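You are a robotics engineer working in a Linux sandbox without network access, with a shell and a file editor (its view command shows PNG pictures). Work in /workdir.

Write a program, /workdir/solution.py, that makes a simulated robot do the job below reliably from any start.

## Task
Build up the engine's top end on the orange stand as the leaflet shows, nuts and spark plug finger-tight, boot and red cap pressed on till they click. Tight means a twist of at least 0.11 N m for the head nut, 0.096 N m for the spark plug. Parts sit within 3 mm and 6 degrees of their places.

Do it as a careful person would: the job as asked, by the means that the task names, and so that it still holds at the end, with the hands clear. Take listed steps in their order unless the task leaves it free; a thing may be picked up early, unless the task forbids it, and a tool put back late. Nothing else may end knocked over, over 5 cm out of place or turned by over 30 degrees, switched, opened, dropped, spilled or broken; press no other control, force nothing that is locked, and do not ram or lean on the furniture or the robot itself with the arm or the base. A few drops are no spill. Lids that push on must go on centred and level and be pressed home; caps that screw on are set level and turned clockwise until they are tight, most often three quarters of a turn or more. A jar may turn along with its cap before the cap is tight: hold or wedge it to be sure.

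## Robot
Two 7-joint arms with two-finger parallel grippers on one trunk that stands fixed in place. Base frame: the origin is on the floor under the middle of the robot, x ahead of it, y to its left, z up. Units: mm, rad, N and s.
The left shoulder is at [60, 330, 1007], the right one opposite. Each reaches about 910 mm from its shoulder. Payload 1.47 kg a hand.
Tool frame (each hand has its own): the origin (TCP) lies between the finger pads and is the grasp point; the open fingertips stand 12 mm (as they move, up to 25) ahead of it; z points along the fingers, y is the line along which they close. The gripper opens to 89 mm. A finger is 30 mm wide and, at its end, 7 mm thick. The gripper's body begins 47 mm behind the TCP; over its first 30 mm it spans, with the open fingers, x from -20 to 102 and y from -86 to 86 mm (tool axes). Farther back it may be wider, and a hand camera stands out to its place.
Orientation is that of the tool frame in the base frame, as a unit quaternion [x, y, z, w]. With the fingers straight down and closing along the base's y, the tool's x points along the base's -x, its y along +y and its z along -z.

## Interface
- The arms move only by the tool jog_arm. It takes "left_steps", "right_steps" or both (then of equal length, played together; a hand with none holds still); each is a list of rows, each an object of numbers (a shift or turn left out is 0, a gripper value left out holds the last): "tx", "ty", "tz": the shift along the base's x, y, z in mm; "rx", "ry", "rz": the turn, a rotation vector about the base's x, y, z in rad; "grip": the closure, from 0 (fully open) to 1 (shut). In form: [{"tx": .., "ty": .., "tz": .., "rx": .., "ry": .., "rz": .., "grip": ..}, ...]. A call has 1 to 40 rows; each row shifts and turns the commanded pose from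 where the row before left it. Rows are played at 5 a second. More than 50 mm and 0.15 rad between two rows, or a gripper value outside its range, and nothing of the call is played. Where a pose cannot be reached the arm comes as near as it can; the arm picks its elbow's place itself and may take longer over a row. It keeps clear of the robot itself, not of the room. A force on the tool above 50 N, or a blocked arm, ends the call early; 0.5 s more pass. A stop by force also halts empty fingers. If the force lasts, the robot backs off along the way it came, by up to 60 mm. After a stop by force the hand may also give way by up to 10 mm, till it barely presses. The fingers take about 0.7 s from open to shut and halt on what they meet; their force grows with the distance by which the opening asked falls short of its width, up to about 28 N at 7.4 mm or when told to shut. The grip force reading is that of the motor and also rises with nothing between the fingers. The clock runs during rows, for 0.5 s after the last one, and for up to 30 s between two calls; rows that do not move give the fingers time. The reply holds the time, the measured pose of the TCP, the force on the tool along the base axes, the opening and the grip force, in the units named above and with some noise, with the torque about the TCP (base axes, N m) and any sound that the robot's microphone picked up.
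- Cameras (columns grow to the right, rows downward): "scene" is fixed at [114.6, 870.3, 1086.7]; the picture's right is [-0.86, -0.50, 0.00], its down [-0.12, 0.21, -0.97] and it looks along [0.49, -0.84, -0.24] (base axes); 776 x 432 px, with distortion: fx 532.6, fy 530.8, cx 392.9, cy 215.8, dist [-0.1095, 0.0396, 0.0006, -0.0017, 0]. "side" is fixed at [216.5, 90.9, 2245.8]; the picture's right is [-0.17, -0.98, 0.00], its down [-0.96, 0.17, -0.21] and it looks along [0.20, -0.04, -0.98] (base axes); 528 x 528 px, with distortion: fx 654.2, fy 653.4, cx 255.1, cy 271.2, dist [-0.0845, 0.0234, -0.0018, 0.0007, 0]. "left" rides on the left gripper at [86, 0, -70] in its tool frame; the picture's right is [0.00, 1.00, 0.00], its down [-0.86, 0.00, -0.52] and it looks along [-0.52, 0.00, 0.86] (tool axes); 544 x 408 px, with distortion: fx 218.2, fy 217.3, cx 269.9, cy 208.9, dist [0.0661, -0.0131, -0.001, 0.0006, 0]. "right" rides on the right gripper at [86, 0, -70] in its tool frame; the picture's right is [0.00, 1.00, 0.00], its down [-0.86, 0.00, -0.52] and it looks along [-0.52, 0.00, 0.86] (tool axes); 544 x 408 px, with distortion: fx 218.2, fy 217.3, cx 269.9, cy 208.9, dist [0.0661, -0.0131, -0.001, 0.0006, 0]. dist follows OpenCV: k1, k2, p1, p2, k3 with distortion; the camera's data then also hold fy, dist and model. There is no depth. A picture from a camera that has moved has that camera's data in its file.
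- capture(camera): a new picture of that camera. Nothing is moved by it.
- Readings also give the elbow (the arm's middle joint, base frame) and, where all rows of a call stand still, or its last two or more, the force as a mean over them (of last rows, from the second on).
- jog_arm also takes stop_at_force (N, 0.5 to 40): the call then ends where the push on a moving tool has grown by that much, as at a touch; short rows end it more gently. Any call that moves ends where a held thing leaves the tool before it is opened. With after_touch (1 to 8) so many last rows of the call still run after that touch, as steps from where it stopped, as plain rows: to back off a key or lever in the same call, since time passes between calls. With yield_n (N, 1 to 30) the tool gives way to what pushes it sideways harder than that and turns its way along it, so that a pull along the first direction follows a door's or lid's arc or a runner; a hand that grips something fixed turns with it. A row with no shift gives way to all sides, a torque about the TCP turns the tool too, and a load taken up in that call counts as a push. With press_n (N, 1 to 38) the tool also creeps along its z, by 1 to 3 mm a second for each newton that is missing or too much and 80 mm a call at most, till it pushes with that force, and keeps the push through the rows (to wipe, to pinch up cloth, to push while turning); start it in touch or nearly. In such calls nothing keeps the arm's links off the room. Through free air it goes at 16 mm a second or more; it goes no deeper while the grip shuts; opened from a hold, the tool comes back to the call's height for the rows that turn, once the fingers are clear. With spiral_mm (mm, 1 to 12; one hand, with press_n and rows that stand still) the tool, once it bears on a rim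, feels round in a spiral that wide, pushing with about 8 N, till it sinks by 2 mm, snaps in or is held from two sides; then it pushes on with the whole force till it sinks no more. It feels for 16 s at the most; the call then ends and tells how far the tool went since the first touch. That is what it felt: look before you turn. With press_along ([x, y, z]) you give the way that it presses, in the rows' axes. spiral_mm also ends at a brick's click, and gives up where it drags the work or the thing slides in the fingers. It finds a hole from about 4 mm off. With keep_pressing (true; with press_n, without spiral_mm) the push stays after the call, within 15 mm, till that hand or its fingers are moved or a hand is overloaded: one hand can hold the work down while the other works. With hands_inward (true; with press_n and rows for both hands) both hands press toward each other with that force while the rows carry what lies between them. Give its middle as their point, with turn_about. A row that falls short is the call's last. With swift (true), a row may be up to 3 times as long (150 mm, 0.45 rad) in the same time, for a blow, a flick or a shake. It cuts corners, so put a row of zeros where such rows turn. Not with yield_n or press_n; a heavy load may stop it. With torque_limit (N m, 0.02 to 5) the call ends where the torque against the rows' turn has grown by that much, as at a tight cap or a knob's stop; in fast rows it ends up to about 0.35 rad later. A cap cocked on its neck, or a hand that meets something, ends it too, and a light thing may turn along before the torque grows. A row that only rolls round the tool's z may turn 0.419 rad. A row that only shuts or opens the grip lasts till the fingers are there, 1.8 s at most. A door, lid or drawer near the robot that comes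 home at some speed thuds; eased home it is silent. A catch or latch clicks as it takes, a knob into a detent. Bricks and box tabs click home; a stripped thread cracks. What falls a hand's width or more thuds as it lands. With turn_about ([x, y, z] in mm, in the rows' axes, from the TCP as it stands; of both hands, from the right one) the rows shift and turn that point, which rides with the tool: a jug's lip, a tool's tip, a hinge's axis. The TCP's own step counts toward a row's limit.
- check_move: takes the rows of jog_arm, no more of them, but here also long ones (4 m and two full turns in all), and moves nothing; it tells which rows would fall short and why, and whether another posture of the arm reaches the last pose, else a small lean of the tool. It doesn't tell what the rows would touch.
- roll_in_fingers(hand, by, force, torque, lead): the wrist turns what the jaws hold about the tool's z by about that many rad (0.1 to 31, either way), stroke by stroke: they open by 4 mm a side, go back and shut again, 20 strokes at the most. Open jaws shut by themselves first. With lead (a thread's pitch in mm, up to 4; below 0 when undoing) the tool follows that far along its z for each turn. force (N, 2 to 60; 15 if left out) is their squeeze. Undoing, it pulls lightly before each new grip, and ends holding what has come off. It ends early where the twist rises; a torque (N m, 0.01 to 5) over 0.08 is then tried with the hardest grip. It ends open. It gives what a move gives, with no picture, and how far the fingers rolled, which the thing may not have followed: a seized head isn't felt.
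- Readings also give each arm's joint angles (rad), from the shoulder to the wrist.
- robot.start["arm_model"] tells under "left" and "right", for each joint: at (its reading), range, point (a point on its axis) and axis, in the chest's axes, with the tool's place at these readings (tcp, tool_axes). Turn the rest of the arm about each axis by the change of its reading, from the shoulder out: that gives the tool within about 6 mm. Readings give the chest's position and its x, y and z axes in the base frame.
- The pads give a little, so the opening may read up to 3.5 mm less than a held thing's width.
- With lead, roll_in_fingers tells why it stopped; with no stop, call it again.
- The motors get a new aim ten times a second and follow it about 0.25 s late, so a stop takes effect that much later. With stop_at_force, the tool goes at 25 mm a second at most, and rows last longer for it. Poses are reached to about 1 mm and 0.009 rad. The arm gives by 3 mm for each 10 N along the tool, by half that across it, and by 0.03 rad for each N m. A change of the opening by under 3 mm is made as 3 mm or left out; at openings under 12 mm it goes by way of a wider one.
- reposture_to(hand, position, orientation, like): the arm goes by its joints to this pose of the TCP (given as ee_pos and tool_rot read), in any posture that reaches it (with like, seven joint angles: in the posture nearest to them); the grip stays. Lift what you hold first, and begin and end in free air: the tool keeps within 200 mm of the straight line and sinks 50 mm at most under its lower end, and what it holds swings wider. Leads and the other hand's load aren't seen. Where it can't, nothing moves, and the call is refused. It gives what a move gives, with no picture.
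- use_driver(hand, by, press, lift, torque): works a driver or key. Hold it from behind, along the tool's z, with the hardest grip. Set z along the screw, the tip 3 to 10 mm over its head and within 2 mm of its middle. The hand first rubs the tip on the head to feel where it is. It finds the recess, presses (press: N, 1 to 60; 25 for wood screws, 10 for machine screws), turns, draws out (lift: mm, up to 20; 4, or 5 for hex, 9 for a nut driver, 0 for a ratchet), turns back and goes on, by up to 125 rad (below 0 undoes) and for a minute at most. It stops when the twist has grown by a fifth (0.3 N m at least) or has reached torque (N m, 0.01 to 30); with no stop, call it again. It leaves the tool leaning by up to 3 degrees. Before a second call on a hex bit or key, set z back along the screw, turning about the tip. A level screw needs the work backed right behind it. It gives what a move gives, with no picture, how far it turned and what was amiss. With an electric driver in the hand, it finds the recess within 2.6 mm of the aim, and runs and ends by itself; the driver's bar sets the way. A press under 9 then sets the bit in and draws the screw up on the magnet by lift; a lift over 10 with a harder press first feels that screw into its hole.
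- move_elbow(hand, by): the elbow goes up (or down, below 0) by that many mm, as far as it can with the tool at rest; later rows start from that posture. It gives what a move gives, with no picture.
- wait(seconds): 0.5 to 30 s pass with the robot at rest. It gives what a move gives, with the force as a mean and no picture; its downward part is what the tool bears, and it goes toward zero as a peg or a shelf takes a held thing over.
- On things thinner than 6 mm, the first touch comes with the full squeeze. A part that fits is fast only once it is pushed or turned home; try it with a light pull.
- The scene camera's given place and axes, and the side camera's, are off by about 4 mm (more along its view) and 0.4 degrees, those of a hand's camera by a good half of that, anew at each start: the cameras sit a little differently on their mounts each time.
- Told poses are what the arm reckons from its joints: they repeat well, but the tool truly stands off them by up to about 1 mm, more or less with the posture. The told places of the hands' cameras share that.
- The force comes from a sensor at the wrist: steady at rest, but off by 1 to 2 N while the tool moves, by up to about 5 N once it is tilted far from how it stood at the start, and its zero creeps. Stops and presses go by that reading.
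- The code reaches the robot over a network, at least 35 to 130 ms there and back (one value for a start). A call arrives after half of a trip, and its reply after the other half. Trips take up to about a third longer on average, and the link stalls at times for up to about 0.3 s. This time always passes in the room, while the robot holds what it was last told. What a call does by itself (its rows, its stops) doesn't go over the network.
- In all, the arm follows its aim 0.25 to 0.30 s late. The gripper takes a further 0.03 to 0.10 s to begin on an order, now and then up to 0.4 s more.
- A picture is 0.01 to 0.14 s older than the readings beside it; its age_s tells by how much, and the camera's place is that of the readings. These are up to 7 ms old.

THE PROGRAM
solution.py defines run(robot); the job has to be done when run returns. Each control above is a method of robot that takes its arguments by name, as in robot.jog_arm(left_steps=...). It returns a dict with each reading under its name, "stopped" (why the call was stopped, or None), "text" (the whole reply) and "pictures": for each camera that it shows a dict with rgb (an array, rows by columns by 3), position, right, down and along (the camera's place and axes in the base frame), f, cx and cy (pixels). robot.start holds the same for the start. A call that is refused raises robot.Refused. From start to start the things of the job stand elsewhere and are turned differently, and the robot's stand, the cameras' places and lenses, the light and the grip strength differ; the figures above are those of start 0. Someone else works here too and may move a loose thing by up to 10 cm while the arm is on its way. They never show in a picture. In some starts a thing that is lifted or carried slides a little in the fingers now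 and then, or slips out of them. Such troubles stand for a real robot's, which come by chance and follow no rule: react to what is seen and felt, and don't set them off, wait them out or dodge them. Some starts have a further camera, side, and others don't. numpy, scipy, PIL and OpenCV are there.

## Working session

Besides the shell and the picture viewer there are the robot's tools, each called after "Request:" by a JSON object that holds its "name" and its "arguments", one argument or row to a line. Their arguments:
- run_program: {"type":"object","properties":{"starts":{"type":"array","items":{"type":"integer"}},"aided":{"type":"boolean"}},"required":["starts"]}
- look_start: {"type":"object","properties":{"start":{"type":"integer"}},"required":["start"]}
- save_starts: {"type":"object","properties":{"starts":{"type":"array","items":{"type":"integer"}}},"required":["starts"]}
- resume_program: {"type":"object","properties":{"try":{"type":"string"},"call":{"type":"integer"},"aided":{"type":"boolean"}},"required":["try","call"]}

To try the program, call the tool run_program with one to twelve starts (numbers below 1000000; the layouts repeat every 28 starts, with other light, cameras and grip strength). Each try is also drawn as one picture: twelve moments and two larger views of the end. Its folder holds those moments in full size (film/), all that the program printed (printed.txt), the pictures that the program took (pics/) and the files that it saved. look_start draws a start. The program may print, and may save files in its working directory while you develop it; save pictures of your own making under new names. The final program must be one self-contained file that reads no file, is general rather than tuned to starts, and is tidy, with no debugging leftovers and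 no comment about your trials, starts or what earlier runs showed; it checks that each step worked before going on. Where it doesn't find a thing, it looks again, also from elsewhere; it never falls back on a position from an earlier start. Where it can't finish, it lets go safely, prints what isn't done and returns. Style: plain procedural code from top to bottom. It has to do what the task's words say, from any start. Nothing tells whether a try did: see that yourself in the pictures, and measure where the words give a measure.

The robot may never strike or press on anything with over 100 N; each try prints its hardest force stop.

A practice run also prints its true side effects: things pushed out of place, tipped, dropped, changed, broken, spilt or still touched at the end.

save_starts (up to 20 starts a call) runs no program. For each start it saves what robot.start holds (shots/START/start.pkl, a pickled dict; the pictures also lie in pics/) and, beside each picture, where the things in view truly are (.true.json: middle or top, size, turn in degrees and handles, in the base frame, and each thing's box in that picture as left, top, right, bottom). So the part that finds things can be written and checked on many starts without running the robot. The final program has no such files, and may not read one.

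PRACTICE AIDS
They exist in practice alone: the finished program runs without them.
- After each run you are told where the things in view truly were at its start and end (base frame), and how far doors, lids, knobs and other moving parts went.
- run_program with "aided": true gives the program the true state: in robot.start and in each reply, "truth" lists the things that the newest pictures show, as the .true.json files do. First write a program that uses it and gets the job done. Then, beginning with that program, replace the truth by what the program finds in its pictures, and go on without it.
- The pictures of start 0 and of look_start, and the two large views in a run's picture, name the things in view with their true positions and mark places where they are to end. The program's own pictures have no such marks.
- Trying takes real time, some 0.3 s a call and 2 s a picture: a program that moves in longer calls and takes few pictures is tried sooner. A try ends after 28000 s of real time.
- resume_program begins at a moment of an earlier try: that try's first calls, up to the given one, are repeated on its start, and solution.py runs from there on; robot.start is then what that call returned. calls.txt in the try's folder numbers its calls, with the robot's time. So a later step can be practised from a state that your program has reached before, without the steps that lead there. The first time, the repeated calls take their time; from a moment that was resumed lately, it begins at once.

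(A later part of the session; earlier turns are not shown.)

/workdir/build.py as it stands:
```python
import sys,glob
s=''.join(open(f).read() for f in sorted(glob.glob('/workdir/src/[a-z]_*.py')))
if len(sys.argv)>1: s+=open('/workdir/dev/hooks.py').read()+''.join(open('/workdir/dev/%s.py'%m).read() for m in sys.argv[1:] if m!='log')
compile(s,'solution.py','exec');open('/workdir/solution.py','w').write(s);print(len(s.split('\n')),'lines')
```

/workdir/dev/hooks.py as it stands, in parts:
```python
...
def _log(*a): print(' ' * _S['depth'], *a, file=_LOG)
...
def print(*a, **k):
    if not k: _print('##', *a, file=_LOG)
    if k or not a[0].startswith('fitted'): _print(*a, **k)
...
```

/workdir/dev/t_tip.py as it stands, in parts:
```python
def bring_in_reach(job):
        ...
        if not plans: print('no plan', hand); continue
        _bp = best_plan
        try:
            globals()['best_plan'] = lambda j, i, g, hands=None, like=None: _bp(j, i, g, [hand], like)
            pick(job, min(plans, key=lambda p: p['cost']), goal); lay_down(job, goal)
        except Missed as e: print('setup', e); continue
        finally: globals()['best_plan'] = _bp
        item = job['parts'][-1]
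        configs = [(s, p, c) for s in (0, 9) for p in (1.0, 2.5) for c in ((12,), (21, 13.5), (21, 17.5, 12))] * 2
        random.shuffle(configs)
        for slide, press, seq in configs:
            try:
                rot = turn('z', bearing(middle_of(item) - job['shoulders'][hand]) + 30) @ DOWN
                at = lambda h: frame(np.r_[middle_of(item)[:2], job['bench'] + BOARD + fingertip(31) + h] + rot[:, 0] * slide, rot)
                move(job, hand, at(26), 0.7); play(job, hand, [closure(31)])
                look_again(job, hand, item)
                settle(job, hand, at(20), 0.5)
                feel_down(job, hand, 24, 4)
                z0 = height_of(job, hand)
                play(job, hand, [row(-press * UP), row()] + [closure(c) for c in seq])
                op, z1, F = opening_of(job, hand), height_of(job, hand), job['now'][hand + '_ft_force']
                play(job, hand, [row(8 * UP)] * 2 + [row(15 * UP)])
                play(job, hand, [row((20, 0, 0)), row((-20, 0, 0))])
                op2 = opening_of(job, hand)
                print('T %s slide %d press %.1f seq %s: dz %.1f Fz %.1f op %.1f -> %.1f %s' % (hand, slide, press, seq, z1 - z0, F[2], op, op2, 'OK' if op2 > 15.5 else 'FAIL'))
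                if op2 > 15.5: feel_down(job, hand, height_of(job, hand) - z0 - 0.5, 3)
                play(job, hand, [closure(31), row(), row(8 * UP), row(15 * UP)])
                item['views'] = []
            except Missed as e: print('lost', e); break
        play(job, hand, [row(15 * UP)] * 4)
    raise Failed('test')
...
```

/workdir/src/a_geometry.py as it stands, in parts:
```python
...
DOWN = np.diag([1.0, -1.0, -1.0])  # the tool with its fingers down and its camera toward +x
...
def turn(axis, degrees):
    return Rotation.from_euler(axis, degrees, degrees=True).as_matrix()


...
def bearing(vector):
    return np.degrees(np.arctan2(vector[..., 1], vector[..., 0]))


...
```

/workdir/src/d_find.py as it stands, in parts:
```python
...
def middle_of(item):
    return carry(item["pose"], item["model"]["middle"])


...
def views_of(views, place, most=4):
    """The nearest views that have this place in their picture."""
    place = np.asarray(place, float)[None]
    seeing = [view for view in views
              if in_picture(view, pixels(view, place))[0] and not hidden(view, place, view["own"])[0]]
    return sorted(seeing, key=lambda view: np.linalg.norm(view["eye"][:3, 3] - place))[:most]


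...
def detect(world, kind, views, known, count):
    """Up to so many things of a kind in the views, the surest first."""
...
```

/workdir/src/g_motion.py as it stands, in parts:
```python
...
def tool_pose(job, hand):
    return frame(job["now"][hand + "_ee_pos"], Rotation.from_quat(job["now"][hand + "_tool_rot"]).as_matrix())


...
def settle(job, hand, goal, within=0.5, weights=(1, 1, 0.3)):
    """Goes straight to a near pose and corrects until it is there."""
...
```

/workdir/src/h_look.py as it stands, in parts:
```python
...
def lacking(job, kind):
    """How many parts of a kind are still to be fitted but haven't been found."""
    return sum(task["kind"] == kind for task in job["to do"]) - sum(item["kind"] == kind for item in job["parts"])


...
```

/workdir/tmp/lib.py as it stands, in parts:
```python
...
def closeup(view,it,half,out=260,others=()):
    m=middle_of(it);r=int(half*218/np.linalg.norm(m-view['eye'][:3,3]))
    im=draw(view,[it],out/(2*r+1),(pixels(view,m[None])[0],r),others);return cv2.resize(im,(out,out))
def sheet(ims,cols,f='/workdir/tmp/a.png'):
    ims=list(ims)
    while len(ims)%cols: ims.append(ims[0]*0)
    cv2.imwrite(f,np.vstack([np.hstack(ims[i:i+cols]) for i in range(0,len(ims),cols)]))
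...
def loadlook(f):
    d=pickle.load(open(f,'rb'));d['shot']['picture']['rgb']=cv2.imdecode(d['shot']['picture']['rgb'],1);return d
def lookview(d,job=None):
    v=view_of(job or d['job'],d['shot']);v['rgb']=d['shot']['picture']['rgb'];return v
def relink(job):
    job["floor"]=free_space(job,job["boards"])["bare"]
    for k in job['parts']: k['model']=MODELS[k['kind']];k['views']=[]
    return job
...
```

```bash
cd /workdir; for r in runs/031_start*; do echo $r; grep -E "^## T" $r/log.txt | awk '{print NR": "$0}' | grep -E "FAIL"; done; grep -n -B12 -A3 "50 N\|above" runs/031_start114/log.txt | sed -E 's/ J \[[^]]*\]//; s/ +/ /g' | cut -c1-200 | head -60
```

```text
runs/031_start113
13: ## T left slide 9 press 1.0 seq (12,): dz 2.3 Fz 6.1 op 11.6 -> 11.6 FAIL
runs/031_start114
4: ## T left slide 9 press 2.5 seq (21, 13.5): dz 1.2 Fz 7.3 op 16.3 -> 12.4 FAIL
11: ## T left slide 0 press 1.0 seq (21, 13.5): dz 0.3 Fz 2.9 op 16.8 -> 12.4 FAIL
12: ## T left slide 0 press 2.5 seq (12,): dz 2.5 Fz 1.4 op 12.0 -> 12.4 FAIL
13: ## T left slide 9 press 1.0 seq (12,): dz 2.0 Fz 7.3 op 10.3 -> 13.2 FAIL
14: ## T left slide 0 press 2.5 seq (21, 13.5): dz 2.2 Fz 9.2 op 12.4 -> 14.8 FAIL
15: ## T left slide 0 press 1.0 seq (12,): dz 2.2 Fz 7.0 op 10.3 -> 13.2 FAIL
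16: ## T left slide 9 press 2.5 seq (21, 13.5): dz 2.1 Fz 9.8 op 13.7 -> 13.7 FAIL
17: ## T left slide 0 press 1.0 seq (21, 13.5): dz 1.9 Fz 5.6 op 13.7 -> 13.9 FAIL
25: ## T right slide 9 press 1.0 seq (21, 13.5): dz 1.9 Fz 5.6 op 10.8 -> 13.7 FAIL
26: ## T right slide 0 press 1.0 seq (12,): dz 2.0 Fz 6.4 op 12.0 -> 11.5 FAIL
27: ## T right slide 0 press 2.5 seq (12,): dz 2.0 Fz 9.3 op 11.5 -> 11.5 FAIL
runs/031_start116
6: ## T left slide 9 press 1.0 seq (21, 13.5): dz 0.3 Fz 3.6 op 16.8 -> 13.5 FAIL
7: ## T left slide 0 press 2.5 seq (21, 13.5): dz 0.8 Fz 8.5 op 16.5 -> 12.0 FAIL
8: ## T left slide 0 press 2.5 seq (21, 17.5, 12): dz 2.0 Fz 13.3 op 9.3 -> 12.0 FAIL
9: ## T left slide 9 press 1.0 seq (21, 17.5, 12): dz 2.2 Fz 9.9 op 11.7 -> 12.3 FAIL
runs/031_start119
5: ## T left slide 0 press 2.5 seq (12,): dz 1.2 Fz 8.4 op 16.0 -> 10.4 FAIL
25: ## T right slide 9 press 1.0 seq (21, 13.5): dz 1.8 Fz 4.9 op 14.0 -> 14.0 FAIL
26: ## T right slide 0 press 1.0 seq (12,): dz 2.2 Fz 5.7 op 12.0 -> 12.0 FAIL
44: ## T right slide 9 press 2.5 seq (12,): dz 0.9 Fz 5.9 op 16.4 -> 10.4 FAIL
207- .248 l j3 [500.6 318.3 799.5] ln0 tw30 F [0.1, -0.2, 0.0] Mz -0.01 op 12.4 stopped in row 3 (left hand): the held thing left the tool
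208- .249 l j2 [500.2 318.7 799.7] ln0 tw30 F [0.1, 0.1, -0.5] Mz -0.01 op 12.4 
209-## T left slide 0 press 1.0 seq (21, 13.5): dz 0.3 Fz 2.9 op 16.8 -> 12.4 FAIL
210- .251 l j4 [500.7 317.8 823. ] ln0 tw30 F [0.0, 0.1, -0.3] Mz -0.01 op 30.4 
211- .252 l j1 [500.2 318.2 799.3] ln0 tw30 F [0.4, -0.1, -0.1] Mz -0.01 op 30.4 
212- .253 l j1 [500.2 318.2 799.5] ln0 tw30 F [0.2, -0.1, 0.0] Mz -0.01 op 30.4 
213- look 25 ['look_again']
214- again washer 0.79 [501. 317.2 750. ] az-1.6 tilt0.0 d [ 0.1 -0.7 0. ] 
215- .254 l j1 [502. 317.5 792.6] ln0 tw30 F [0.2, -0.1, -0.2] Mz 0.0 op 30.4 
216- .254 l j1 [500.4 316.8 794.2] ln0 tw30 F [0.0, 0.1, -0.2] Mz 0.01 op 30.4 
217- .255 l j1 [501.2 317.4 793.9] ln0 tw30 F [0.4, -0.1, -0.2] Mz 0.01 op 30.4 
218- .257 l j6 [501.4 317.4 773.3] ln0 tw30 F [0.2, 0.0, -0.2] Mz 0.01 op 30.4 stopped in row 6 (left hand): FORCE
219: .259 l j3 [501.6 318. 775.8] ln0 tw30 F [-0.4, 1.5, 1.4] Mz 0.0 op 12.0 stops so far: 1, the hardest at 50 N | stopped in row 3 (left hand): the force on the tool passed its limit at 50 N (the re
220: .260 l j3 [501.3 317.8 805.9] ln0 tw30 F [0.2, -0.2, -0.2] Mz 0.0 op 12.4 stops so far: 1, the hardest at 50 N
221: .261 l j2 [501.7 317.6 805.2] ln0 tw30 F [0.1, -0.3, -0.2] Mz 0.01 op 12.4 stops so far: 1, the hardest at 50 N
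222-## T left slide 0 press 2.5 seq (12,): dz 2.5 Fz 1.4 op 12.0 -> 12.4 FAIL
223: .263 l j4 [501.4 317.4 828.1] ln0 tw30 F [-0.1, -0.1, -0.4] Mz 0.0 op 31.2 stops so far: 1, the hardest at 50 N
224: .264 l j1 [509.2 321.1 799.9] ln0 tw29 F [0.6, -0.2, -0.2] Mz 0.0 op 31.2 stops so far: 1, the hardest at 50 N
225: .265 l j1 [508.5 320.9 799.8] ln0 tw30 F [0.5, -0.2, -0.3] Mz 0.0 op 31.2 stops so far: 1, the hardest at 50 N
226- look 26 ['look_again']
227- again washer 0.81 [501.9 315.3 750. ] az-1.3 tilt0.0 d [ 0.8 -1.9 -0. ] 
228: .266 l j1 [510.9 319.8 793.4] ln0 tw30 F [0.3, 0.0, -0.4] Mz 0.0 op 31.2 stops so far: 1, the hardest at 50 N
229: .266 l j1 [509.4 320.3 793.5] ln0 tw29 F [0.2, -0.4, -0.2] Mz 0.0 op 31.2 stops so far: 1, the hardest at 50 N
230: .267 l j1 [509.8 319.6 793.5] ln0 tw30 F [0.5, -0.3, -0.4] Mz 0.0 op 31.2 stops so far: 1, the hardest at 50 N
231: .269 l j6 [509.5 318.9 773.4] ln0 tw30 F [0.3, -0.3, 0.4] Mz 0.01 op 31.2 stops so far: 1, the hardest at 50 N | stopped in row 6 (left hand): FORCE
232: .271 l j3 [510.5 319.4 775.4] ln0 tw30 F [-0.6, 0.6, 7.3] Mz -0.01 op 10.3 stops so far: 1, the hardest at 50 N
233: .272 l j3 [509.8 318.6 803.8] ln0 tw30 F [0.4, -0.1, -0.5] Mz -0.01 op 13.2 stops so far: 1, the hardest at 50 N
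234: .274 l j2 [509.6 319. 803.1] ln0 tw30 F [0.4, -0.1, -0.3] Mz 0.0 op 13.2 stops so far: 1, the hardest at 50 N
235-## T left slide 9 press 1.0 seq (12,): dz 2.0 Fz 7.3 op 10.3 -> 13.2 FAIL
236: .275 l j4 [509.5 318.8 826.6] ln0 tw30 F [0.3, -0.4, -0.5] Mz 0.01 op 31.2 stops so far: 1, the hardest at 50 N
237: .276 l j1 [502.1 315.4 799.6] ln0 tw30 F [0.4, -0.4, -0.3] Mz 0.0 op 31.2 stops so far: 1, the hardest at 50 N
238: .277 l j1 [501.7 315.3 799.4] ln0 tw30 F [0.6, -0.3, -0.2] Mz 0.0 op 31.2 stops so far: 1, the hardest at 50 N
239- look 27 ['look_again']
240- again washer 0.81 [502. 315. 750.] az-3.6 tilt0.0 d [ 0.2 -0.3 -0. ] 
241: .278 l j1 [502.2 315.5 793.4] ln0 tw30 F [0.7, -0.1, -0.2] Mz 0.0 op 31.2 stops so far: 1, the hardest at 50 N
242: .279 l j1 [502.1 314.9 793.5] ln0 tw30 F [0.3, -0.3, -0.2] Mz 0.01 op 31.2 stops so far: 1, the hardest at 50 N
243: .281 l j6 [502.1 314.2 773.2] ln0 tw30 F [0.1, 0.2, 0.6] Mz 0.02 op 31.2 stops so far: 1, the hardest at 50 N | stopped in row 6 (left hand): FORCE
244: .283 l j4 [503.6 314.4 775.4] ln0 tw30 F [-1.1, 0.8, 9.2] Mz 0.0 op 12.4 stops so far: 1, the hardest at 50 N
245: .284 l j3 [502. 314.5 798.7] ln0 tw30 F [0.1, -0.4, -0.3] Mz 0.0 op 14.8 stops so far: 1, the hardest at 50 N | stopped in row 3 (left hand): the held thing left the tool
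246: .285 l j2 [502.5 314.4 798.7] ln0 tw30 F [0.2, -0.1, -0.4] Mz 0.01 op 14.8 stops so far: 1, the hardest at 50 N
247-## T left slide 0 press 2.5 seq (21, 13.5): dz 2.2 Fz 9.2 op 12.4 -> 14.8 FAIL
248: .286 l j4 [501.9 314.7 822.3] ln0 tw30 F [0.3, -0.1, -0.4] Mz 0.0 op 30.8 stops so far: 1, the hardest at 50 N
249: .287 l j1 [502.4 314.8 799.4] ln0 tw30 F [0.5, -0.1, -0.2] Mz 0.0 op 30.8 stops so far: 1, the hardest at 50 N
250: .288 l j1 [501.7 314.5 798.9] ln0 tw30 F [0.3, -0.1, -0.1] Mz 0.01 op 30.8 stops so far: 1, the hardest at 50 N
251- look 28 ['look_again']
252- again washer 0.80 [502.3 314.1 750. ] az-1.1 tilt0.0 d [ 0.3 -0.9 0. ] 
253: .289 l j1 [502.9 314.6 793.5] ln0 tw30 F [0.7, 0.0, -0.4] Mz 0.01 op 30.8 stops so far: 1, the hardest at 50 N
254: .290 l j1 [501.9 313.7 793.2] ln0 tw30 F [0.2, 0.0, -0.2] Mz 0.01 op 30.8 stops so far: 1, the hardest at 50 N
255: .291 l j1 [503.1 314. 793.4] ln0 tw30 F [0.4, 0.0, -0.4] Mz 0.0 op 30.8 stops so far: 1, the hardest at 50 N
256: .292 l j1 [501.4 314.8 794.4] ln0 tw30 F [0.3, -0.1, -0.2] Mz 0.0 op 30.8 stops so far: 1, the hardest at 50 N
257: .294 l j6 [501.8 314.6 773.3] ln0 tw30 F [0.0, -0.3, -0.1] Mz 0.01 op 30.8 stops so far: 1, the hardest at 50 N | stopped in row 6 (left hand): FORCE
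258: .295 l j3 [502.4 315.2 775.5] ln0 tw30 F [-0.9, 1.4, 7.0] Mz 0.0 op 10.3 stops so far: 1, the hardest at 50 N
259: .296 l j3 [501.1 314.6 799.9] ln0 tw30 F [0.7, -0.2, -0.4] Mz -0.01 op 13.2 stops so far: 1, the hardest at 50 N | stopped in row 3 (left hand): the held thing left the tool
260: .298 l j2 [501.3 314.5 799.8] ln0 tw30 F [0.5, 0.0, -0.4] Mz 0.01 op 13.2 stops so far: 1, the hardest at 50 N
261-## T left slide 0 press 1.0 seq (12,): dz 2.2 Fz 7.0 op 10.3 -> 13.2 FAIL
262: .299 l j4 [501. 314.7 822.8] ln0 tw30 F [0.3, -0.1, -0.2] Mz 0.01 op 31.2 stops so far: 1, the hardest at 50 N
263: .300 l j1 [510.9 317.9 800.3] ln0 tw29 F [0.4, -0.1, -0.3] Mz 0.0 op 31.2 stops so far: 1, the hardest at 50 N
264: .301 l j1 [510.4 317.8 800. ] ln0 tw29 F [0.2, -0.1, -0.5] Mz 0.0 op 31.2 stops so far: 1, the hardest at 50 N
265- look 29 ['look_again']
266- again washer 0.80 [501.9 315.3 750. ] az-2.5 tilt0.0 d [-0.4 1.2 0. ] 
```

```bash
cd /workdir; python - <<'EOF'
s=open('dev/t_tip.py').read()
s=s.replace("configs = [(s, p, c) for s in (0, 9) for p in (1.0, 2.5) for c in ((12,), (21, 13.5), (21, 17.5, 12))] * 2",
 "configs = [(0, p, c) for p in (0.5, 2.5) for c in ((12,), (22, 19, 16, 12), (0,))] * 6")
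s=s.replace("rot = turn('z', bearing(middle_of(item) - job['shoulders'][hand]) + 30) @ DOWN","yaw = bearing(middle_of(item) - job['shoulders'][hand]) + random.uniform(0, 60); rot = turn('z', yaw) @ DOWN")
s=s.replace("                settle(job, hand, at(20), 0.5)\n","""                tw = min([t for t in _S['truth']['now'] if t['name'] == 'copper washer'], key=lambda t: np.linalg.norm(t['centre'] - middle_of(item)))
                settle(job, hand, at(20), 0.5)
                off = (np.array(tw['centre']) - tool_pose(job, hand)[:3, 3]) @ rot[:, 1]
""")
s=s.replace("print('T %s slide %d press %.1f seq %s: dz %.1f Fz %.1f op %.1f -> %.1f %s' % (hand, slide, press, seq, z1 - z0, F[2], op, op2, 'OK' if op2 > 15.5 else 'FAIL'))",
 "_log('T %s rel %.1f off %.1f press %.1f seq %d dz %.1f Fz %.1f op %.1f -> %.1f %s' % (hand, (yaw - tw['yaw']) % 360, off, press, seq[0], z1 - z0, F[2], op, op2, 'OK' if op2 > 15.5 else 'FAIL'))")
open('dev/t_tip.py','w').write(s)
EOF
python build.py t_tip
```

```text
2304 lines
```

Request:
{"name": "run_program", "arguments": {
  "starts": [113,114,116,119],
  "aided": true
}}

```text
start 113: the program ran to its end; ended at 1073 s after 858 calls; force stops 1, the hardest at 50 N; side effects: none; picture: runs/032_start113/film.png
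truly, at the start (base frame, mm): crankcase middle [722.0, 20.0, 823.0], turned -93.0 degrees; base gasket middle [740.0, 363.0, 757.0], turned -16.0 degrees; cylinder barrel middle [762.0, 216.0, 779.0], turned -90.0 degrees; hollow dowel middle [666.0, 451.0, 748.0], turned -157.0 degrees; hollow dowel middle [617.0, 270.0, 757.0], turned 41.0 degrees; hollow dowel middle [543.0, 190.0, 757.0], turned -106.0 degrees; hollow dowel middle [608.0, 87.0, 748.0], turned 27.0 degrees; head gasket middle [773.0, -363.0, 754.0], turned -42.0 degrees; cylinder head middle [746.0, -193.0, 762.0], turned 102.0 degrees; copper washer middle [663.0, -132.0, 758.0], turned -91.0 degrees; copper washer middle [662.0, -192.0, 758.0], turned -91.0 degrees; copper washer middle [662.0, -252.0, 758.0], turned -91.0 degrees; copper washer middle [661.0, -312.0, 758.0], turned -91.0 degrees; head nut middle [533.0, 15.0, 746.0], turned 96.0 degrees; head nut middle [574.0, -162.0, 755.0], turned -141.0 degrees; head nut middle [657.0, -422.0, 746.0], turned 11.0 degrees
truly, at the end (base frame, mm): crankcase middle [722.0, 20.0, 823.0], turned -93.0 degrees; base gasket middle [741.0, 363.0, 757.0], turned -16.0 degrees; cylinder barrel middle [762.0, 216.0, 779.0], turned -90.0 degrees; hollow dowel middle [666.0, 451.0, 748.0], turned -157.0 degrees; hollow dowel middle [617.0, 270.0, 757.0], turned 41.0 degrees; hollow dowel middle [543.0, 190.0, 757.0], turned -107.0 degrees; hollow dowel middle [608.0, 87.0, 748.0], turned 27.0 degrees; head gasket middle [773.0, -363.0, 754.0], turned -42.0 degrees; cylinder head middle [746.0, -193.0, 762.0], turned 102.0 degrees; copper washer middle [574.0, 366.0, 750.0], turned -43.0 degrees; copper washer middle [662.0, -192.0, 758.0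], turned -91.0 degrees; copper washer middle [616.0, -287.0, 750.0], turned -101.0 degrees; copper washer middle [661.0, -312.0, 758.0], turned -91.0 degrees; head nut middle [533.0, 15.0, 746.0], turned 96.0 degrees; head nut middle [574.0, -162.0, 755.0], turned -141.0 degrees; head nut middle [657.0, -422.0, 746.0], turned 11.0 degrees
stopped: test
not done: cap, dowel, dowel, base gasket, barrel, dowel, dowel, head gasket, head, washer, washer, washer, washer, nut, nut, nut, nut, plug, boot

start 114: the program ran to its end; ended at 1127 s after 858 calls; force stops 1, the hardest at 50 N; side effects: none; picture: runs/032_start114/film.png
truly, at the start (base frame, mm): crankcase middle [672.0, 81.0, 823.0], turned -79.0 degrees; base gasket middle [665.0, 417.0, 758.0], turned -90.0 degrees; cylinder barrel middle [632.0, 254.0, 779.0], turned -5.0 degrees; hollow dowel middle [515.0, 489.0, 757.0], turned 26.0 degrees; hollow dowel middle [482.0, 489.0, 757.0], turned -50.0 degrees; hollow dowel middle [496.0, 245.0, 757.0], turned 155.0 degrees; hollow dowel middle [456.0, 237.0, 757.0], turned 16.0 degrees; head gasket middle [626.0, -314.0, 754.0], turned 85.0 degrees; cylinder head middle [639.0, -115.0, 762.0], turned -90.0 degrees; copper washer middle [532.0, -84.0, 758.0], turned -90.0 degrees; copper washer middle [532.0, -144.0, 758.0], turned -90.0 degrees; copper washer middle [531.0, -204.0, 758.0], turned -90.0 degrees; copper washer middle [531.0, -264.0, 758.0], turned -90.0 degrees; head nut middle [445.0, 110.0, 746.0], turned -177.0 degrees; head nut middle [466.0, -328.0, 755.0], turned -88.0 degrees; head nut middle [492.0, -257.0, 755.0], turned 36.0 degrees
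truly, at the end (base frame, mm): crankcase middle [672.0, 81.0, 823.0], turned -79.0 degrees; base gasket middle [665.0, 417.0, 758.0], turned -90.0 degrees; cylinder barrel middle [632.0, 254.0, 779.0], turned -5.0 degrees; hollow dowel middle [515.0, 489.0, 757.0], turned 26.0 degrees; hollow dowel middle [482.0, 489.0, 757.0], turned -50.0 degrees; hollow dowel middle [496.0, 245.0, 757.0], turned 155.0 degrees; hollow dowel middle [456.0, 237.0, 757.0], turned 16.0 degrees; head gasket middle [627.0, -315.0, 754.0], turned 86.0 degrees; cylinder head middle [639.0, -115.0, 762.0], turned -90.0 degrees; copper washer middle [475.0, -122.0, 750.0], turned -155.0 degrees; copper washer middle [532.0, -144.0, 758.0], turned -90.0 degrees; copper washer middle [531.0, -204.0, 758.0], turned -90.0 degrees; copper washer middle [493.0, -177.0, 750.0], turned -54.0 degrees; head nut middle [445.0, 110.0, 746.0], turned -177.0 degrees; head nut middle [466.0, -329.0, 755.0], turned -88.0 degrees; head nut middle [492.0, -257.0, 755.0], turned 36.0 degrees
stopped: test
not done: cap, dowel, dowel, base gasket, barrel, dowel, dowel, head gasket, head, washer, washer, washer, washer, nut, nut, nut, nut, plug, boot

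start 116: the program ran to its end; ended at 1072 s after 861 calls; force stops 2, the hardest at 50 N; side effects: none; picture: runs/032_start116/film.png
truly, at the start (base frame, mm): crankcase middle [563.0, 126.0, 823.0], turned -180.0 degrees; base gasket middle [615.0, 467.0, 758.0], turned -90.0 degrees; cylinder barrel middle [646.0, 285.0, 779.0], turned -154.0 degrees; hollow dowel middle [553.0, 467.0, 757.0], turned -98.0 degrees; hollow dowel middle [492.0, 549.0, 748.0], turned 116.0 degrees; hollow dowel middle [521.0, 296.0, 757.0], turned -128.0 degrees; hollow dowel middle [460.0, 298.0, 757.0], turned -177.0 degrees; head gasket middle [655.0, -192.0, 753.0], turned -115.0 degrees; cylinder head middle [593.0, -73.0, 762.0], turned -90.0 degrees; copper washer middle [486.0, -42.0, 758.0], turned -90.0 degrees; copper washer middle [486.0, -102.0, 758.0], turned -90.0 degrees; copper washer middle [486.0, -162.0, 758.0], turned -90.0 degrees; copper washer middle [485.0, -222.0, 758.0], turned -90.0 degrees; head nut middle [416.0, 44.0, 746.0], turned -54.0 degrees; head nut middle [470.0, -269.0, 755.0], turned 33.0 degrees; head nut middle [423.0, -119.0, 755.0], turned -86.0 degrees
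truly, at the end (base frame, mm): crankcase middle [563.0, 126.0, 823.0], turned -180.0 degrees; base gasket middle [615.0, 467.0, 758.0], turned -90.0 degrees; cylinder barrel middle [647.0, 285.0, 779.0], turned -154.0 degrees; hollow dowel middle [553.0, 467.0, 757.0], turned -98.0 degrees; hollow dowel middle [492.0, 549.0, 748.0], turned 116.0 degrees; hollow dowel middle [521.0, 296.0, 757.0], turned -128.0 degrees; hollow dowel middle [460.0, 298.0, 757.0], turned -177.0 degrees; head gasket middle [655.0, -192.0, 753.0], turned -115.0 degrees; cylinder head middle [593.0, -73.0, 762.0], turned -90.0 degrees; copper washer middle [449.0, 363.0, 750.0], turned -24.0 degrees; copper washer middle [486.0, -102.0, 758.0], turned -90.0 degrees; copper washer middle [486.0, -162.0, 758.0], turned -90.0 degrees; copper washer middle [436.0, -193.0, 750.0], turned -47.0 degrees; head nut middle [416.0, 44.0, 746.0], turned -54.0 degrees; head nut middle [470.0, -269.0, 755.0], turned 33.0 degrees; head nut middle [423.0, -119.0, 755.0], turned -86.0 degrees
stopped: test
not done: cap, dowel, dowel, base gasket, barrel, dowel, dowel, head gasket, head, washer, washer, washer, washer, nut, nut, nut, nut, plug, boot

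start 119: the program ran to its end; ended at 1126 s after 845 calls; force stops 0; side effects: none; picture: runs/032_start119/film.png
truly, at the start (base frame, mm): crankcase middle [663.0, 127.0, 823.0], turned -88.0 degrees; base gasket middle [715.0, 467.0, 758.0], turned -90.0 degrees; cylinder barrel middle [712.0, 316.0, 779.0], turned -90.0 degrees; hollow dowel middle [544.0, 495.0, 757.0], turned 115.0 degrees; hollow dowel middle [603.0, 249.0, 757.0], turned -179.0 degrees; hollow dowel middle [482.0, 448.0, 748.0], turned -153.0 degrees; hollow dowel middle [612.0, 437.0, 757.0], turned 130.0 degrees; head gasket middle [720.0, -233.0, 758.0], turned -102.0 degrees; cylinder head middle [710.0, -48.0, 762.0], turned 81.0 degrees; copper washer middle [605.0, -32.0, 758.0], turned -90.0 degrees; copper washer middle [605.0, -92.0, 758.0], turned -90.0 degrees; copper washer middle [605.0, -152.0, 758.0], turned -90.0 degrees; copper washer middle [605.0, -212.0, 758.0], turned -90.0 degrees; head nut middle [539.0, 32.0, 746.0], turned 118.0 degrees; head nut middle [500.0, -84.0, 755.0], turned 110.0 degrees; head nut middle [800.0, -232.0, 751.0], turned 70.0 degrees
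truly, at the end (base frame, mm): crankcase middle [663.0, 127.0, 823.0], turned -88.0 degrees; base gasket middle [715.0, 467.0, 758.0], turned -90.0 degrees; cylinder barrel middle [712.0, 316.0, 779.0], turned -90.0 degrees; hollow dowel middle [544.0, 495.0, 757.0], turned 115.0 degrees; hollow dowel middle [603.0, 249.0, 757.0], turned -179.0 degrees; hollow dowel middle [482.0, 448.0, 748.0], turned -153.0 degrees; hollow dowel middle [612.0, 437.0, 757.0], turned 130.0 degrees; head gasket middle [720.0, -233.0, 758.0], turned -102.0 degrees; cylinder head middle [710.0, -48.0, 762.0], turned 81.0 degrees; copper washer middle [522.0, 430.0, 750.0], turned 108.0 degrees; copper washer middle [605.0, -92.0, 758.0], turned -90.0 degrees; copper washer middle [605.0, -152.0, 758.0], turned -90.0 degrees; copper washer middle [568.0, -58.0, 750.0], turned -51.0 degrees; head nut middle [539.0, 32.0, 746.0], turned 118.0 degrees; head nut middle [500.0, -84.0, 755.0], turned 110.0 degrees; head nut middle [802.0, -232.0, 750.0], turned 69.0 degrees
stopped: test
not done: cap, dowel, dowel, base gasket, barrel, dowel, dowel, head gasket, head, washer, washer, washer, washer, nut, nut, nut, nut, plug, boot
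```

```bash
cd /workdir; cat runs/032_start*/log.txt | grep -E "^ *T (left|right)" > tmp/tip.txt; python - <<'EOF'
import numpy as np
R=[l.split() for l in open('/workdir/tmp/tip.txt')]
rel=np.array([float(r[3]) for r in R]);off=np.array([float(r[5]) for r in R]);press=np.array([float(r[7]) for r in R]);seq=np.array([int(r[9]) for r in R]);ok=np.array([r[-1]=='OK' for r in R]);dz=np.array([float(r[11]) for r in R])
print(len(R),ok.mean())
for p in (0.5,2.5):
    for s in (12,22,0): m=(press==p)&(seq==s);print(p,s,m.sum(),ok[m].mean().round(2),(dz[m]>1.5).mean().round(2))
for n in (6,8,10,12,14,16,18,20,24):
    z=((ok-ok.mean())*np.exp(1j*np.radians(rel*n))).sum()/len(R);print(n,abs(z).round(3),np.degrees(np.angle(z)).round()/n)
for a in (0,.5,1,1.5): m=(abs(off)>=a)&(abs(off)<a+.5);print(a,m.sum(),ok[m].mean())
print(''.join('.' if o else 'X' for o in ok))
EOF
grep -h -o "hardest at [0-9]* N" runs/032_start*/log.txt | sort | uniq -c
```

```text
288 0.6111111111111112
0.5 12 48 0.65 0.31
0.5 22 48 0.69 0.25
0.5 0 48 0.54 0.06
2.5 12 48 0.48 0.4
2.5 22 48 0.75 0.1
2.5 0 48 0.56 0.08
6 0.09 17.333333333333332
8 0.125 -6.75
10 0.079 12.2
12 0.057 -6.416666666666667
14 0.041 8.928571428571429
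16 0.015 -2.625
18 0.04 6.555555555555555
20 0.067 -0.55
24 0.034 3.5
0 137 0.5547445255474452
0.5 109 0.6422018348623854
1 32 0.75
1.5 9 0.5555555555555556
X.X.......X..XX..XX.X...X..X.X.X.XXX.XX.....XX...........X.....XXX.........X...X.X..X...X....XXXXXXXXXXXXXXXXXX....X.......XX.X.X.XX.X..XX.......X.......X..X.XX.XXXX....X.XXX....XX.X...X.....XX...X....X....X..X..X.X.X....XX.X.X.X.X.X...X.....X.X..X.XX.X...X.X..X..XX.X.XX.X.XX..X.X.X...XX
    885 hardest at 50 N
```

```bash
cd /workdir; python - <<'EOF'
import numpy as np
R=[l.split() for l in open('/workdir/tmp/tip.txt')]
rel=np.array([float(r[3]) for r in R]);off=np.array([float(r[5]) for r in R]);press=np.array([float(r[7]) for r in R]);seq=np.array([int(r[9]) for r in R]);ok=np.array([r[-1]=='OK' for r in R]);dz=np.array([float(r[11]) for r in R]);op=np.array([float(r[15]) for r in R])
for a in range(0,45,5):
    m=(rel%45>=a)&(rel%45<a+5);print(a,m.sum(),ok[m].mean().round(2),[(s,(m&(seq==s)).sum(),ok[m&(seq==s)].mean().round(2)) for s in (12,22,0)])
for r in R:
    if r[9]=='22' and r[-1]!='OK': print(' '.join(r))
print(np.unique(op[ok],return_counts=True))
EOF
grep -h -B6 -A1 "passed its limit" runs/032_start*/log.txt | grep -E "limit" | sed -E 's/ J \[[^]]*\]//; s/ +/ /g' | cut -c1-150;  for r in runs/032_start*; do grep -A4 "passed its limit" $r/log.txt | grep " T "; done
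```

```text
0 31 0.68 [(12, np.int64(10), np.float64(0.4)), (22, np.int64(13), np.float64(0.85)), (0, np.int64(8), np.float64(0.75))]
5 28 0.46 [(12, np.int64(7), np.float64(0.71)), (22, np.int64(10), np.float64(0.3)), (0, np.int64(11), np.float64(0.45))]
10 29 0.38 [(12, np.int64(8), np.float64(0.38)), (22, np.int64(7), np.float64(0.43)), (0, np.int64(14), np.float64(0.36))]
15 29 0.28 [(12, np.int64(14), np.float64(0.29)), (22, np.int64(7), np.float64(0.29)), (0, np.int64(8), np.float64(0.25))]
20 23 0.74 [(12, np.int64(8), np.float64(0.62)), (22, np.int64(5), np.float64(1.0)), (0, np.int64(10), np.float64(0.7))]
25 33 0.36 [(12, np.int64(11), np.float64(0.18)), (22, np.int64(10), np.float64(0.5)), (0, np.int64(12), np.float64(0.42))]
30 31 0.97 [(12, np.int64(8), np.float64(1.0)), (22, np.int64(14), np.float64(0.93)), (0, np.int64(9), np.float64(1.0))]
35 40 0.78 [(12, np.int64(17), np.float64(0.76)), (22, np.int64(12), np.float64(0.92)), (0, np.int64(11), np.float64(0.64))]
40 44 0.75 [(12, np.int64(13), np.float64(0.77)), (22, np.int64(18), np.float64(0.89)), (0, np.int64(13), np.float64(0.54))]
T left rel 74.2 off 0.5 press 0.5 seq 22 dz 2.2 Fz 1.2 op 10.8 -> 10.8 FAIL
T left rel 85.0 off 1.5 press 2.5 seq 22 dz 2.1 Fz 9.1 op 10.8 -> 10.5 FAIL
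T left rel 73.4 off 0.7 press 2.5 seq 22 dz 2.1 Fz 9.8 op 11.1 -> 10.5 FAIL
T right rel 97.4 off -0.5 press 0.5 seq 22 dz 2.4 Fz 1.4 op 10.5 -> 10.5 FAIL
T right rel 96.7 off -0.6 press 0.5 seq 22 dz 2.1 Fz 1.5 op 10.5 -> 10.5 FAIL
T left rel 107.2 off -1.3 press 0.5 seq 22 dz 2.3 Fz 4.7 op 10.3 -> 10.3 FAIL
T left rel 130.0 off -1.5 press 0.5 seq 22 dz -0.7 Fz -0.2 op 12.0 -> 12.0 FAIL
T left rel 119.1 off -0.5 press 2.5 seq 22 dz -2.0 Fz -0.2 op 12.0 -> 12.0 FAIL
T left rel 166.9 off -0.4 press 2.5 seq 22 dz -3.5 Fz -0.2 op 11.5 -> 11.5 FAIL
T left rel 146.4 off -0.5 press 2.5 seq 22 dz -2.2 Fz -0.1 op 12.0 -> 12.0 FAIL
T left rel 136.5 off -0.2 press 0.5 seq 22 dz -0.8 Fz 0.4 op 11.5 -> 11.5 FAIL
T right rel 107.9 off -1.1 press 0.5 seq 22 dz 2.1 Fz 6.3 op 9.2 -> 12.4 FAIL
T right rel 94.3 off -0.4 press 2.5 seq 22 dz 2.1 Fz 2.2 op 12.0 -> 12.0 FAIL
T right rel 129.3 off -0.5 press 0.5 seq 22 dz 2.1 Fz 6.9 op 9.6 -> 12.4 FAIL
T right rel 103.8 off -0.1 press 0.5 seq 22 dz 0.6 Fz 3.3 op 16.3 -> 12.4 FAIL
T right rel 98.9 off -0.6 press 2.5 seq 22 dz 0.5 Fz 6.9 op 16.3 -> 12.4 FAIL
T left rel 63.8 off -0.4 press 0.5 seq 22 dz 2.3 Fz 7.9 op 9.6 -> 12.9 FAIL
T left rel 73.3 off -0.4 press 2.5 seq 22 dz 0.3 Fz 7.8 op 16.5 -> 12.9 FAIL
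T left rel 58.8 off 0.2 press 0.5 seq 22 dz 2.5 Fz 1.8 op 12.0 -> 12.0 FAIL
T right rel 100.3 off 0.6 press 2.5 seq 22 dz 0.2 Fz 6.9 op 16.5 -> 10.8 FAIL
T right rel 72.2 off 0.3 press 0.5 seq 22 dz 1.9 Fz 7.4 op 8.7 -> 12.0 FAIL
T right rel 97.7 off -0.1 press 0.5 seq 22 dz 2.1 Fz 2.2 op 12.3 -> 12.3 FAIL
T right rel 108.0 off -0.7 press 0.5 seq 22 dz 1.9 Fz 4.7 op 9.9 -> 9.9 FAIL
T right rel 107.4 off -0.4 press 2.5 seq 22 dz 2.2 Fz 1.4 op 9.9 -> 13.2 FAIL
T right rel 99.8 off -0.2 press 2.5 seq 22 dz 0.2 Fz 4.2 op 16.4 -> 10.4 FAIL
T right rel 98.4 off 0.0 press 2.5 seq 22 dz 1.9 Fz 1.8 op 12.0 -> 12.5 FAIL
T right rel 98.5 off -0.4 press 0.5 seq 22 dz 2.1 Fz 1.1 op 10.4 -> 10.4 FAIL
(array([16.3, 16.4, 16.5, 16.7, 16.8, 19.5]), array([11,  7, 23, 37, 97,  1]))
 .856 r j3 [ 619.2 -286.8 774.3] ln0 tw35 F [-0.9, 0.7, 1.9] Mz 0.02 op 16.5 stops so far: 1, the hardest at 50 N | stopped in row 3 (right hand): the
 .960 r j3 [ 497.4 -181. 775.7] ln0 tw20 F [-0.4, -0.4, 2.0] Mz 0.0 op 0.0 stops so far: 1, the hardest at 50 N | stopped in row 3 (right hand): the f
 .274 l j3 [447.7 365. 775.1] ln0 tw34 F [-0.2, -1.7, 2.9] Mz 0.02 op 0.0 stops so far: 1, the hardest at 50 N | stopped in row 3 (left hand): the for
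 .351 l j3 [451.7 359. 774.9] ln0 tw25 F [-0.5, 0.1, 0.4] Mz 0.02 op 0.0 stops so far: 2, the hardest at 50 N | stopped in row 3 (left hand): the forc
 T right rel 143.2 off -0.9 press 2.5 seq 12 dz 0.3 Fz 1.9 op 16.5 -> 16.5 OK
 T right rel 104.6 off -0.6 press 2.5 seq 0 dz 1.5 Fz 2.0 op 0.0 -> 0.0 FAIL
 T left rel 67.8 off -0.1 press 0.5 seq 0 dz 1.5 Fz 2.9 op 0.0 -> 0.0 FAIL
 T left rel 57.3 off 0.5 press 0.5 seq 0 dz 1.4 Fz 0.4 op 0.0 -> 0.0 FAIL
```

```bash
cd /workdir/tmp; cat lib.py v.py; cat s1.py
```

```text
import sys,glob,json,pickle,time
sys.path.insert(0,'/workdir/tmp')
for _f in sorted(glob.glob('/workdir/src/[a-z]_*.py')): exec(compile(open(_f).read(),_f,'exec'))
import geo,truth as TR
np.set_printoptions(precision=2,suppress=True,linewidth=200)
def toolpose(st,h): return frame(st[h+'_ee_pos'],Rotation.from_quat(st[h+'_tool_rot']).as_matrix())
def survey_views(s,pat='runs/012_start%d/pics/0*%s.png'):
    st=geo.start(s);V=[]
    for h in HANDS:
        P=[geo.load(f) for f in sorted(glob.glob('/workdir/'+pat%(s,h)))]
        told=np.linalg.inv(toolpose(st,h))@told_eye(st['pictures'][h])
        m=true_mount(P,told,88.8);cast=np.median([colour_cast(p['rgb']) for p in P[1:]],0)
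        for p in P[1:]:
            tool=told_eye(p)@np.linalg.inv(told)
            v=make_view(p,tool@m,cast,[thing('hand',tool,model(finger_solids(88.8)))]);v['rgb']=p['rgb'];v['fix']=np.linalg.inv(told)@m;V.append(v)
    return V
def draw(view,items,scale=1,box=None,others=()):
    im=view['rgb'][:,:,::-1];o=np.zeros(2)
    if box is not None:
        c,r=box;im=cv2.getRectSubPix(np.ascontiguousarray(im),(2*r+1,2*r+1),(float(c[0]),float(c[1])));o=np.array(c)-r
    im=cv2.resize(im,None,fx=scale,fy=scale,interpolation=cv2.INTER_CUBIC);im=(255*(im/255.)**.8).astype(np.uint8)
    for it in items:
        if not it['model']['edges']: 
            for b in it['model']['solids']: cv2.polylines(im,[cv2.convexHull(((pixels(view,carry(it['pose'],b['corners']))-o+.5)*scale-.5).round().astype(np.int32))],True,(255,255,0),1)
            continue
        p=edge_points(view,it['model'],it['pose'],others)[0]
        for u in (pixels(view,carry(it['pose'],p))-o+.5)*scale-.5: cv2.circle(im,tuple(u.round().astype(int).tolist()),1 if scale>2.5 else 0,(255,0,255),-1)
    return im
def closeup(view,it,half,out=260,others=()):
    m=middle_of(it);r=int(half*218/np.linalg.norm(m-view['eye'][:3,3]))
    im=draw(view,[it],out/(2*r+1),(pixels(view,m[None])[0],r),others);return cv2.resize(im,(out,out))
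def sheet(ims,cols,f='/workdir/tmp/a.png'):
    ims=list(ims)
    while len(ims)%cols: ims.append(ims[0]*0)
    cv2.imwrite(f,np.vstack([np.hstack(ims[i:i+cols]) for i in range(0,len(ims),cols)]))
NAMES={'barrel':'cylinder barrel','head':'cylinder head','base gasket':'base gasket','head gasket':'head gasket','nut':'head nut','washer':'copper washer','dowel':'hollow dowel','plug':'spark plug','boot':'plug boot','cap':'filler cap'}
def views_from(s,files):
    st=geo.start(s%28 if s<28 else s%28);M={};V=[]
    for h in HANDS:
        P=[geo.load(f) for f in sorted(glob.glob('/workdir/runs/012_start%d/pics/0*%s.png'%(s,h)))]
        told=np.linalg.inv(toolpose(st,h))@told_eye(st['pictures'][h]);M[h]=told,true_mount(P,told,88.8),np.median([colour_cast(p['rgb']) for p in P[1:]],0)
    for f in files:
        p=geo.load(f);told,m,cast=M['left' if 'left' in f.split('/')[-1] else 'right'];tool=told_eye(p)@np.linalg.inv(told)
        v=make_view(p,tool@m,cast,[thing('hand',tool,model(finger_solids(88.8)))]);v['rgb']=p['rgb'];v['f']=f;V.append(v)
    return V
def loadlook(f):
    d=pickle.load(open(f,'rb'));d['shot']['picture']['rgb']=cv2.imdecode(d['shot']['picture']['rgb'],1);return d
def lookview(d,job=None):
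    v=view_of(job or d['job'],d['shot']);v['rgb']=d['shot']['picture']['rgb'];return v
def relink(job):
    job["floor"]=free_space(job,job["boards"])["bare"]
    for k in job['parts']: k['model']=MODELS[k['kind']];k['views']=[]
    return job
def worldof(s):
    f=[f for f in sorted(glob.glob('/workdir/runs/0*_start*/world.pkl')) if int(f.split('start')[1].split('/')[0])%28==s][-1]
    return relink(pickle.load(open(f,'rb'))),f[:-9]
def compare(s,job):
    T=TR.things(s);e,a=TR.engine(s);p=job['engine']['pose'];L=['%d E%s a%.1f'%(s,(p[:3,3]-np.r_[e,740]).round(1),wrapped(bearing(p[:3,0])-np.degrees(a)))]
    for it in job['parts']:
        k=it['kind'];m=middle_of(it)+(it['pose'][:3,0]*6 if k=='barrel' else 0);c=[t for t in T if t['name']==NAMES.get(k,k)];t=min(c,key=lambda t:np.linalg.norm(t['centre']-m)) if c else None
        tilt=np.degrees(np.arccos(it['pose'][2,2]));x=''
        if t and np.linalg.norm(m-t['centre'])<15:
            d=m-t['centre'];da=wrapped(bearing(it['pose'][:3,2])-t['yaw']+90) if k=='nut' else wrapped(bearing(it['pose'][:3,0])-t['yaw'])
            da={'barrel':da,'nut':da,'head':wrapped(2*da)/2}.get(k,wrapped(4*da)/4 if 'gask' in k else 0)
            if np.abs(d).max()>2.5: x+=' d%s'%d.round()
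            if abs(tilt-t['tilt'])>6: x+=' t%d/%d'%(tilt,t['tilt'])
            if abs(da)>5: x+=' a%d'%da
        elif k in('dowel','washer','barrel','head','base gasket','head gasket'): x+=' FALSE%s'%m.round()
        elif k in('plug','boot','nut') and abs(tilt-90)>12: x+=' t%d'%tilt
        if x or it['score']<.4: L.append('%s %d%s'%(k,100*it['score'],x))
    L+=['%s%s'%(c['kind'],(c['model']['corners'].min(0)[:2]-e).round()) for c in job['clutter'] if c['kind']=='leaflet']+['boards %d'%len(job['boards'])]+['LACK '+k for k in WANTED if lacking(job,k)]
    print(' | '.join(L))
from lib import *
# v.py RUN [half=30] looks... : close-ups (raw / overlay) of what each look was for
def focus(d):
    job=d['job'];why=d['why'][-1];hand=d['shot']['hand'];tool=d['shot']['own'][0]['pose']
    if why=='look_again': it=d['item'];return dict(it,model=MODELS[it['kind']]),[]
    if job['load']: return dict(job['load'],pose=tool@job['load']['pose']),[]
    t=job['to do'][0];return thing(t['kind'],job['engine']['pose']@t['seat']),[job['engine']]
if __name__=='__main__':
    run='/workdir/runs/'+sys.argv[1];A=[];B=[];half=30
    for a in sys.argv[2:]:
        if a[0]=='h': half=int(a[1:]);continue
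        if '_' in a: run='/workdir/runs/'+a;continue
        d=loadlook(run+'/look%03d.pkl'%int(a));v=lookview(d);it,oth=focus(d)
        b=closeup(v,it,half,240,oth);r=int(half*218/np.linalg.norm(middle_of(it)-v['eye'][:3,3]))
        A.append(cv2.resize(draw(v,[],240/(2*r+1),(pixels(v,middle_of(it)[None])[0],r)),(240,240)));cv2.putText(A[-1],a,(3,14),0,.5,(0,255,255));B.append(b)
    n=min(len(A),6);ims=[]
    for i in range(0,len(A),n):
        pad=[A[0]*0]*(n-len(A[i:i+n]));ims+=A[i:i+n]+pad+B[i:i+n]+pad
    sheet(ims,n)
from lib import *
import resource
def replay(run):
    D=[loadlook(f) for f in sorted(glob.glob(run+'/look0[01]*.pkl'))]
    W=pickle.load(open(run+'/world.pkl','rb'))
    ov=[d for d in D if d['why'][-1]=='find_stand'][-1];sw=[d for d in D if d['why'][-1]=='sweep'][:10]
    job=dict(W,parts=[],cameras={},mistakes=[]);job['to do']=list(STEPS);shots=[d['shot'] for d in sw]
    for h in HANDS: calibrate(job,h,[s for s in shots if s['hand']==h])
    dm=[np.abs(job['cameras'][h]['fix']-W['cameras'][h]['fix'])[:3,3].max() for h in HANDS]
    views=[view_of(job,s) for s in shots+[ov['shot']]]
    err=[float(l.split()[2]) for l in open(run+'/log.txt') if 'board error' in l][0];views=[in_frame(v,frame(-UP*err)) for v in views]
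    map_bench(job,views,fit(MODELS['engine'],W['engine']['pose'],views,[4,4,.01,.05,.05,3])[0])
    out=[]
    for it in job['parts']:
        o=min((p for p in W['parts'] if p['kind']==it['kind']),key=lambda p:np.linalg.norm(middle_of(p)-middle_of(it)))
        d=np.linalg.norm(middle_of(o)-middle_of(it));a=np.degrees(np.arccos(np.clip(o['pose'][:3,2]@it['pose'][:3,2],-1,1)))
        if d>2 or a>8: out.append('%s d%.1f a%.0f %.2f/%.2f'%(it['kind'],d,a,it['score'],o['score']))
    print(run[-8:],'mount %.2f %.2f'%tuple(dm),len(job['parts']),len(W['parts']),out,resource.getrusage(0).ru_maxrss//1024,'MB',flush=True)
for r in sorted(glob.glob('/workdir/runs/027_*')): replay(r)
```

```bash
cd /workdir/tmp; sed -n 46,78p ../runs/029_start119/log.txt | grep -v "^ *\.[0-9]" | cut -c1-150 | tr '\n' ';'; echo; sed -n 95,130p ../runs/029_start119/log.txt | grep -v "^ *\.[0-9]" | cut -c1-150| tr '\n' ';'; cat > w1.py <<'EOF'
from lib import *
run='/workdir/runs/029_start119/'
ims=[]
for a,b in ((18,27),(29,38),(69,78)):
    D=[loadlook(run+'look%03d.pkl'%i) for i in range(a,b+1)]
    job=relink(D[-1]['job']);V=[lookview(d,job) for d in D]
    known=[p for p in job['parts'] if p['kind'] in('nut','plug','boot')]
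    t=time.time();F=detect(job,'washer',V,[job['engine']]+known,6);print(time.time()-t,lacking(job,'washer'),[ (middle_of(p).round(),p['kind']) for p in job['parts'] if p['kind']=='washer'])
    for it in F:
        print(middle_of(it),'%.2f %.2f tilt %.0f'%(it['score'],it['rank'],np.degrees(np.arccos(it['pose'][2,2]))))
    for it in (F+F*4)[:4]:
        v=views_of(V,middle_of(it),1)[0];ims.append(closeup(v,it,40,240))
sheet(ims,4)
EOF
OMP_NUM_THREADS=1 python w1.py
```

```text
## the washer slipped out of the fingers; trying again;  search {'washer': 1};   look 5 ['sweep'];   look 6 ['sweep'];   look 7 ['sweep'];   look 8 ['sweep'];   look 9 ['sweep'];   look 10 ['sweep'];   look 11 ['sweep'];   look 12 ['sweep'];   look 13 ['sweep'];   look 14 ['sweep'];  plan washer None;  MAKE_ROOM;   SET_ASIDE;    plan washer None;    plan washer None;    look 15 ['look_again'];   again washer 0.76 [567.5 -58.3 751.3] az-0.2 tilt0.0 d [-1.4  0.2  0.6] T[568. -58. 750.] y-7 t0;  plan washer left c6.7 [576.5 -58.3 775.3] op31 w17;
## the washer slipped out of the fingers; trying again;  search {'washer': 1};   look 18 ['sweep'];   look 19 ['sweep'];   look 20 ['sweep'];   look 21 ['sweep'];   look 22 ['sweep'];   look 23 ['sweep'];   look 24 ['sweep'];   look 25 ['sweep'];   look 26 ['sweep'];   look 27 ['sweep'];  plan washer None;  MAKE_ROOM;   SET_ASIDE;    plan washer None;    plan washer None;    look 28 ['look_again'];## the washer isn't where it was seen; trying again;  search {'washer': 1};   look 29 ['sweep'];0.2147061824798584 1 []
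[906.16   8.84 748.77] 0.67 0.67 tilt 52
[914.35 -31.1  748.85] 0.56 0.56 tilt 51
[570.56 -58.66 757.97] 0.36 0.36 tilt 1
0.09966444969177246 1 []
[883.41 142.78 748.99] 0.39 0.39 tilt 58
0.11169934272766113 1 []
[884.33 142.95 748.88] 0.39 0.39 tilt 55
```

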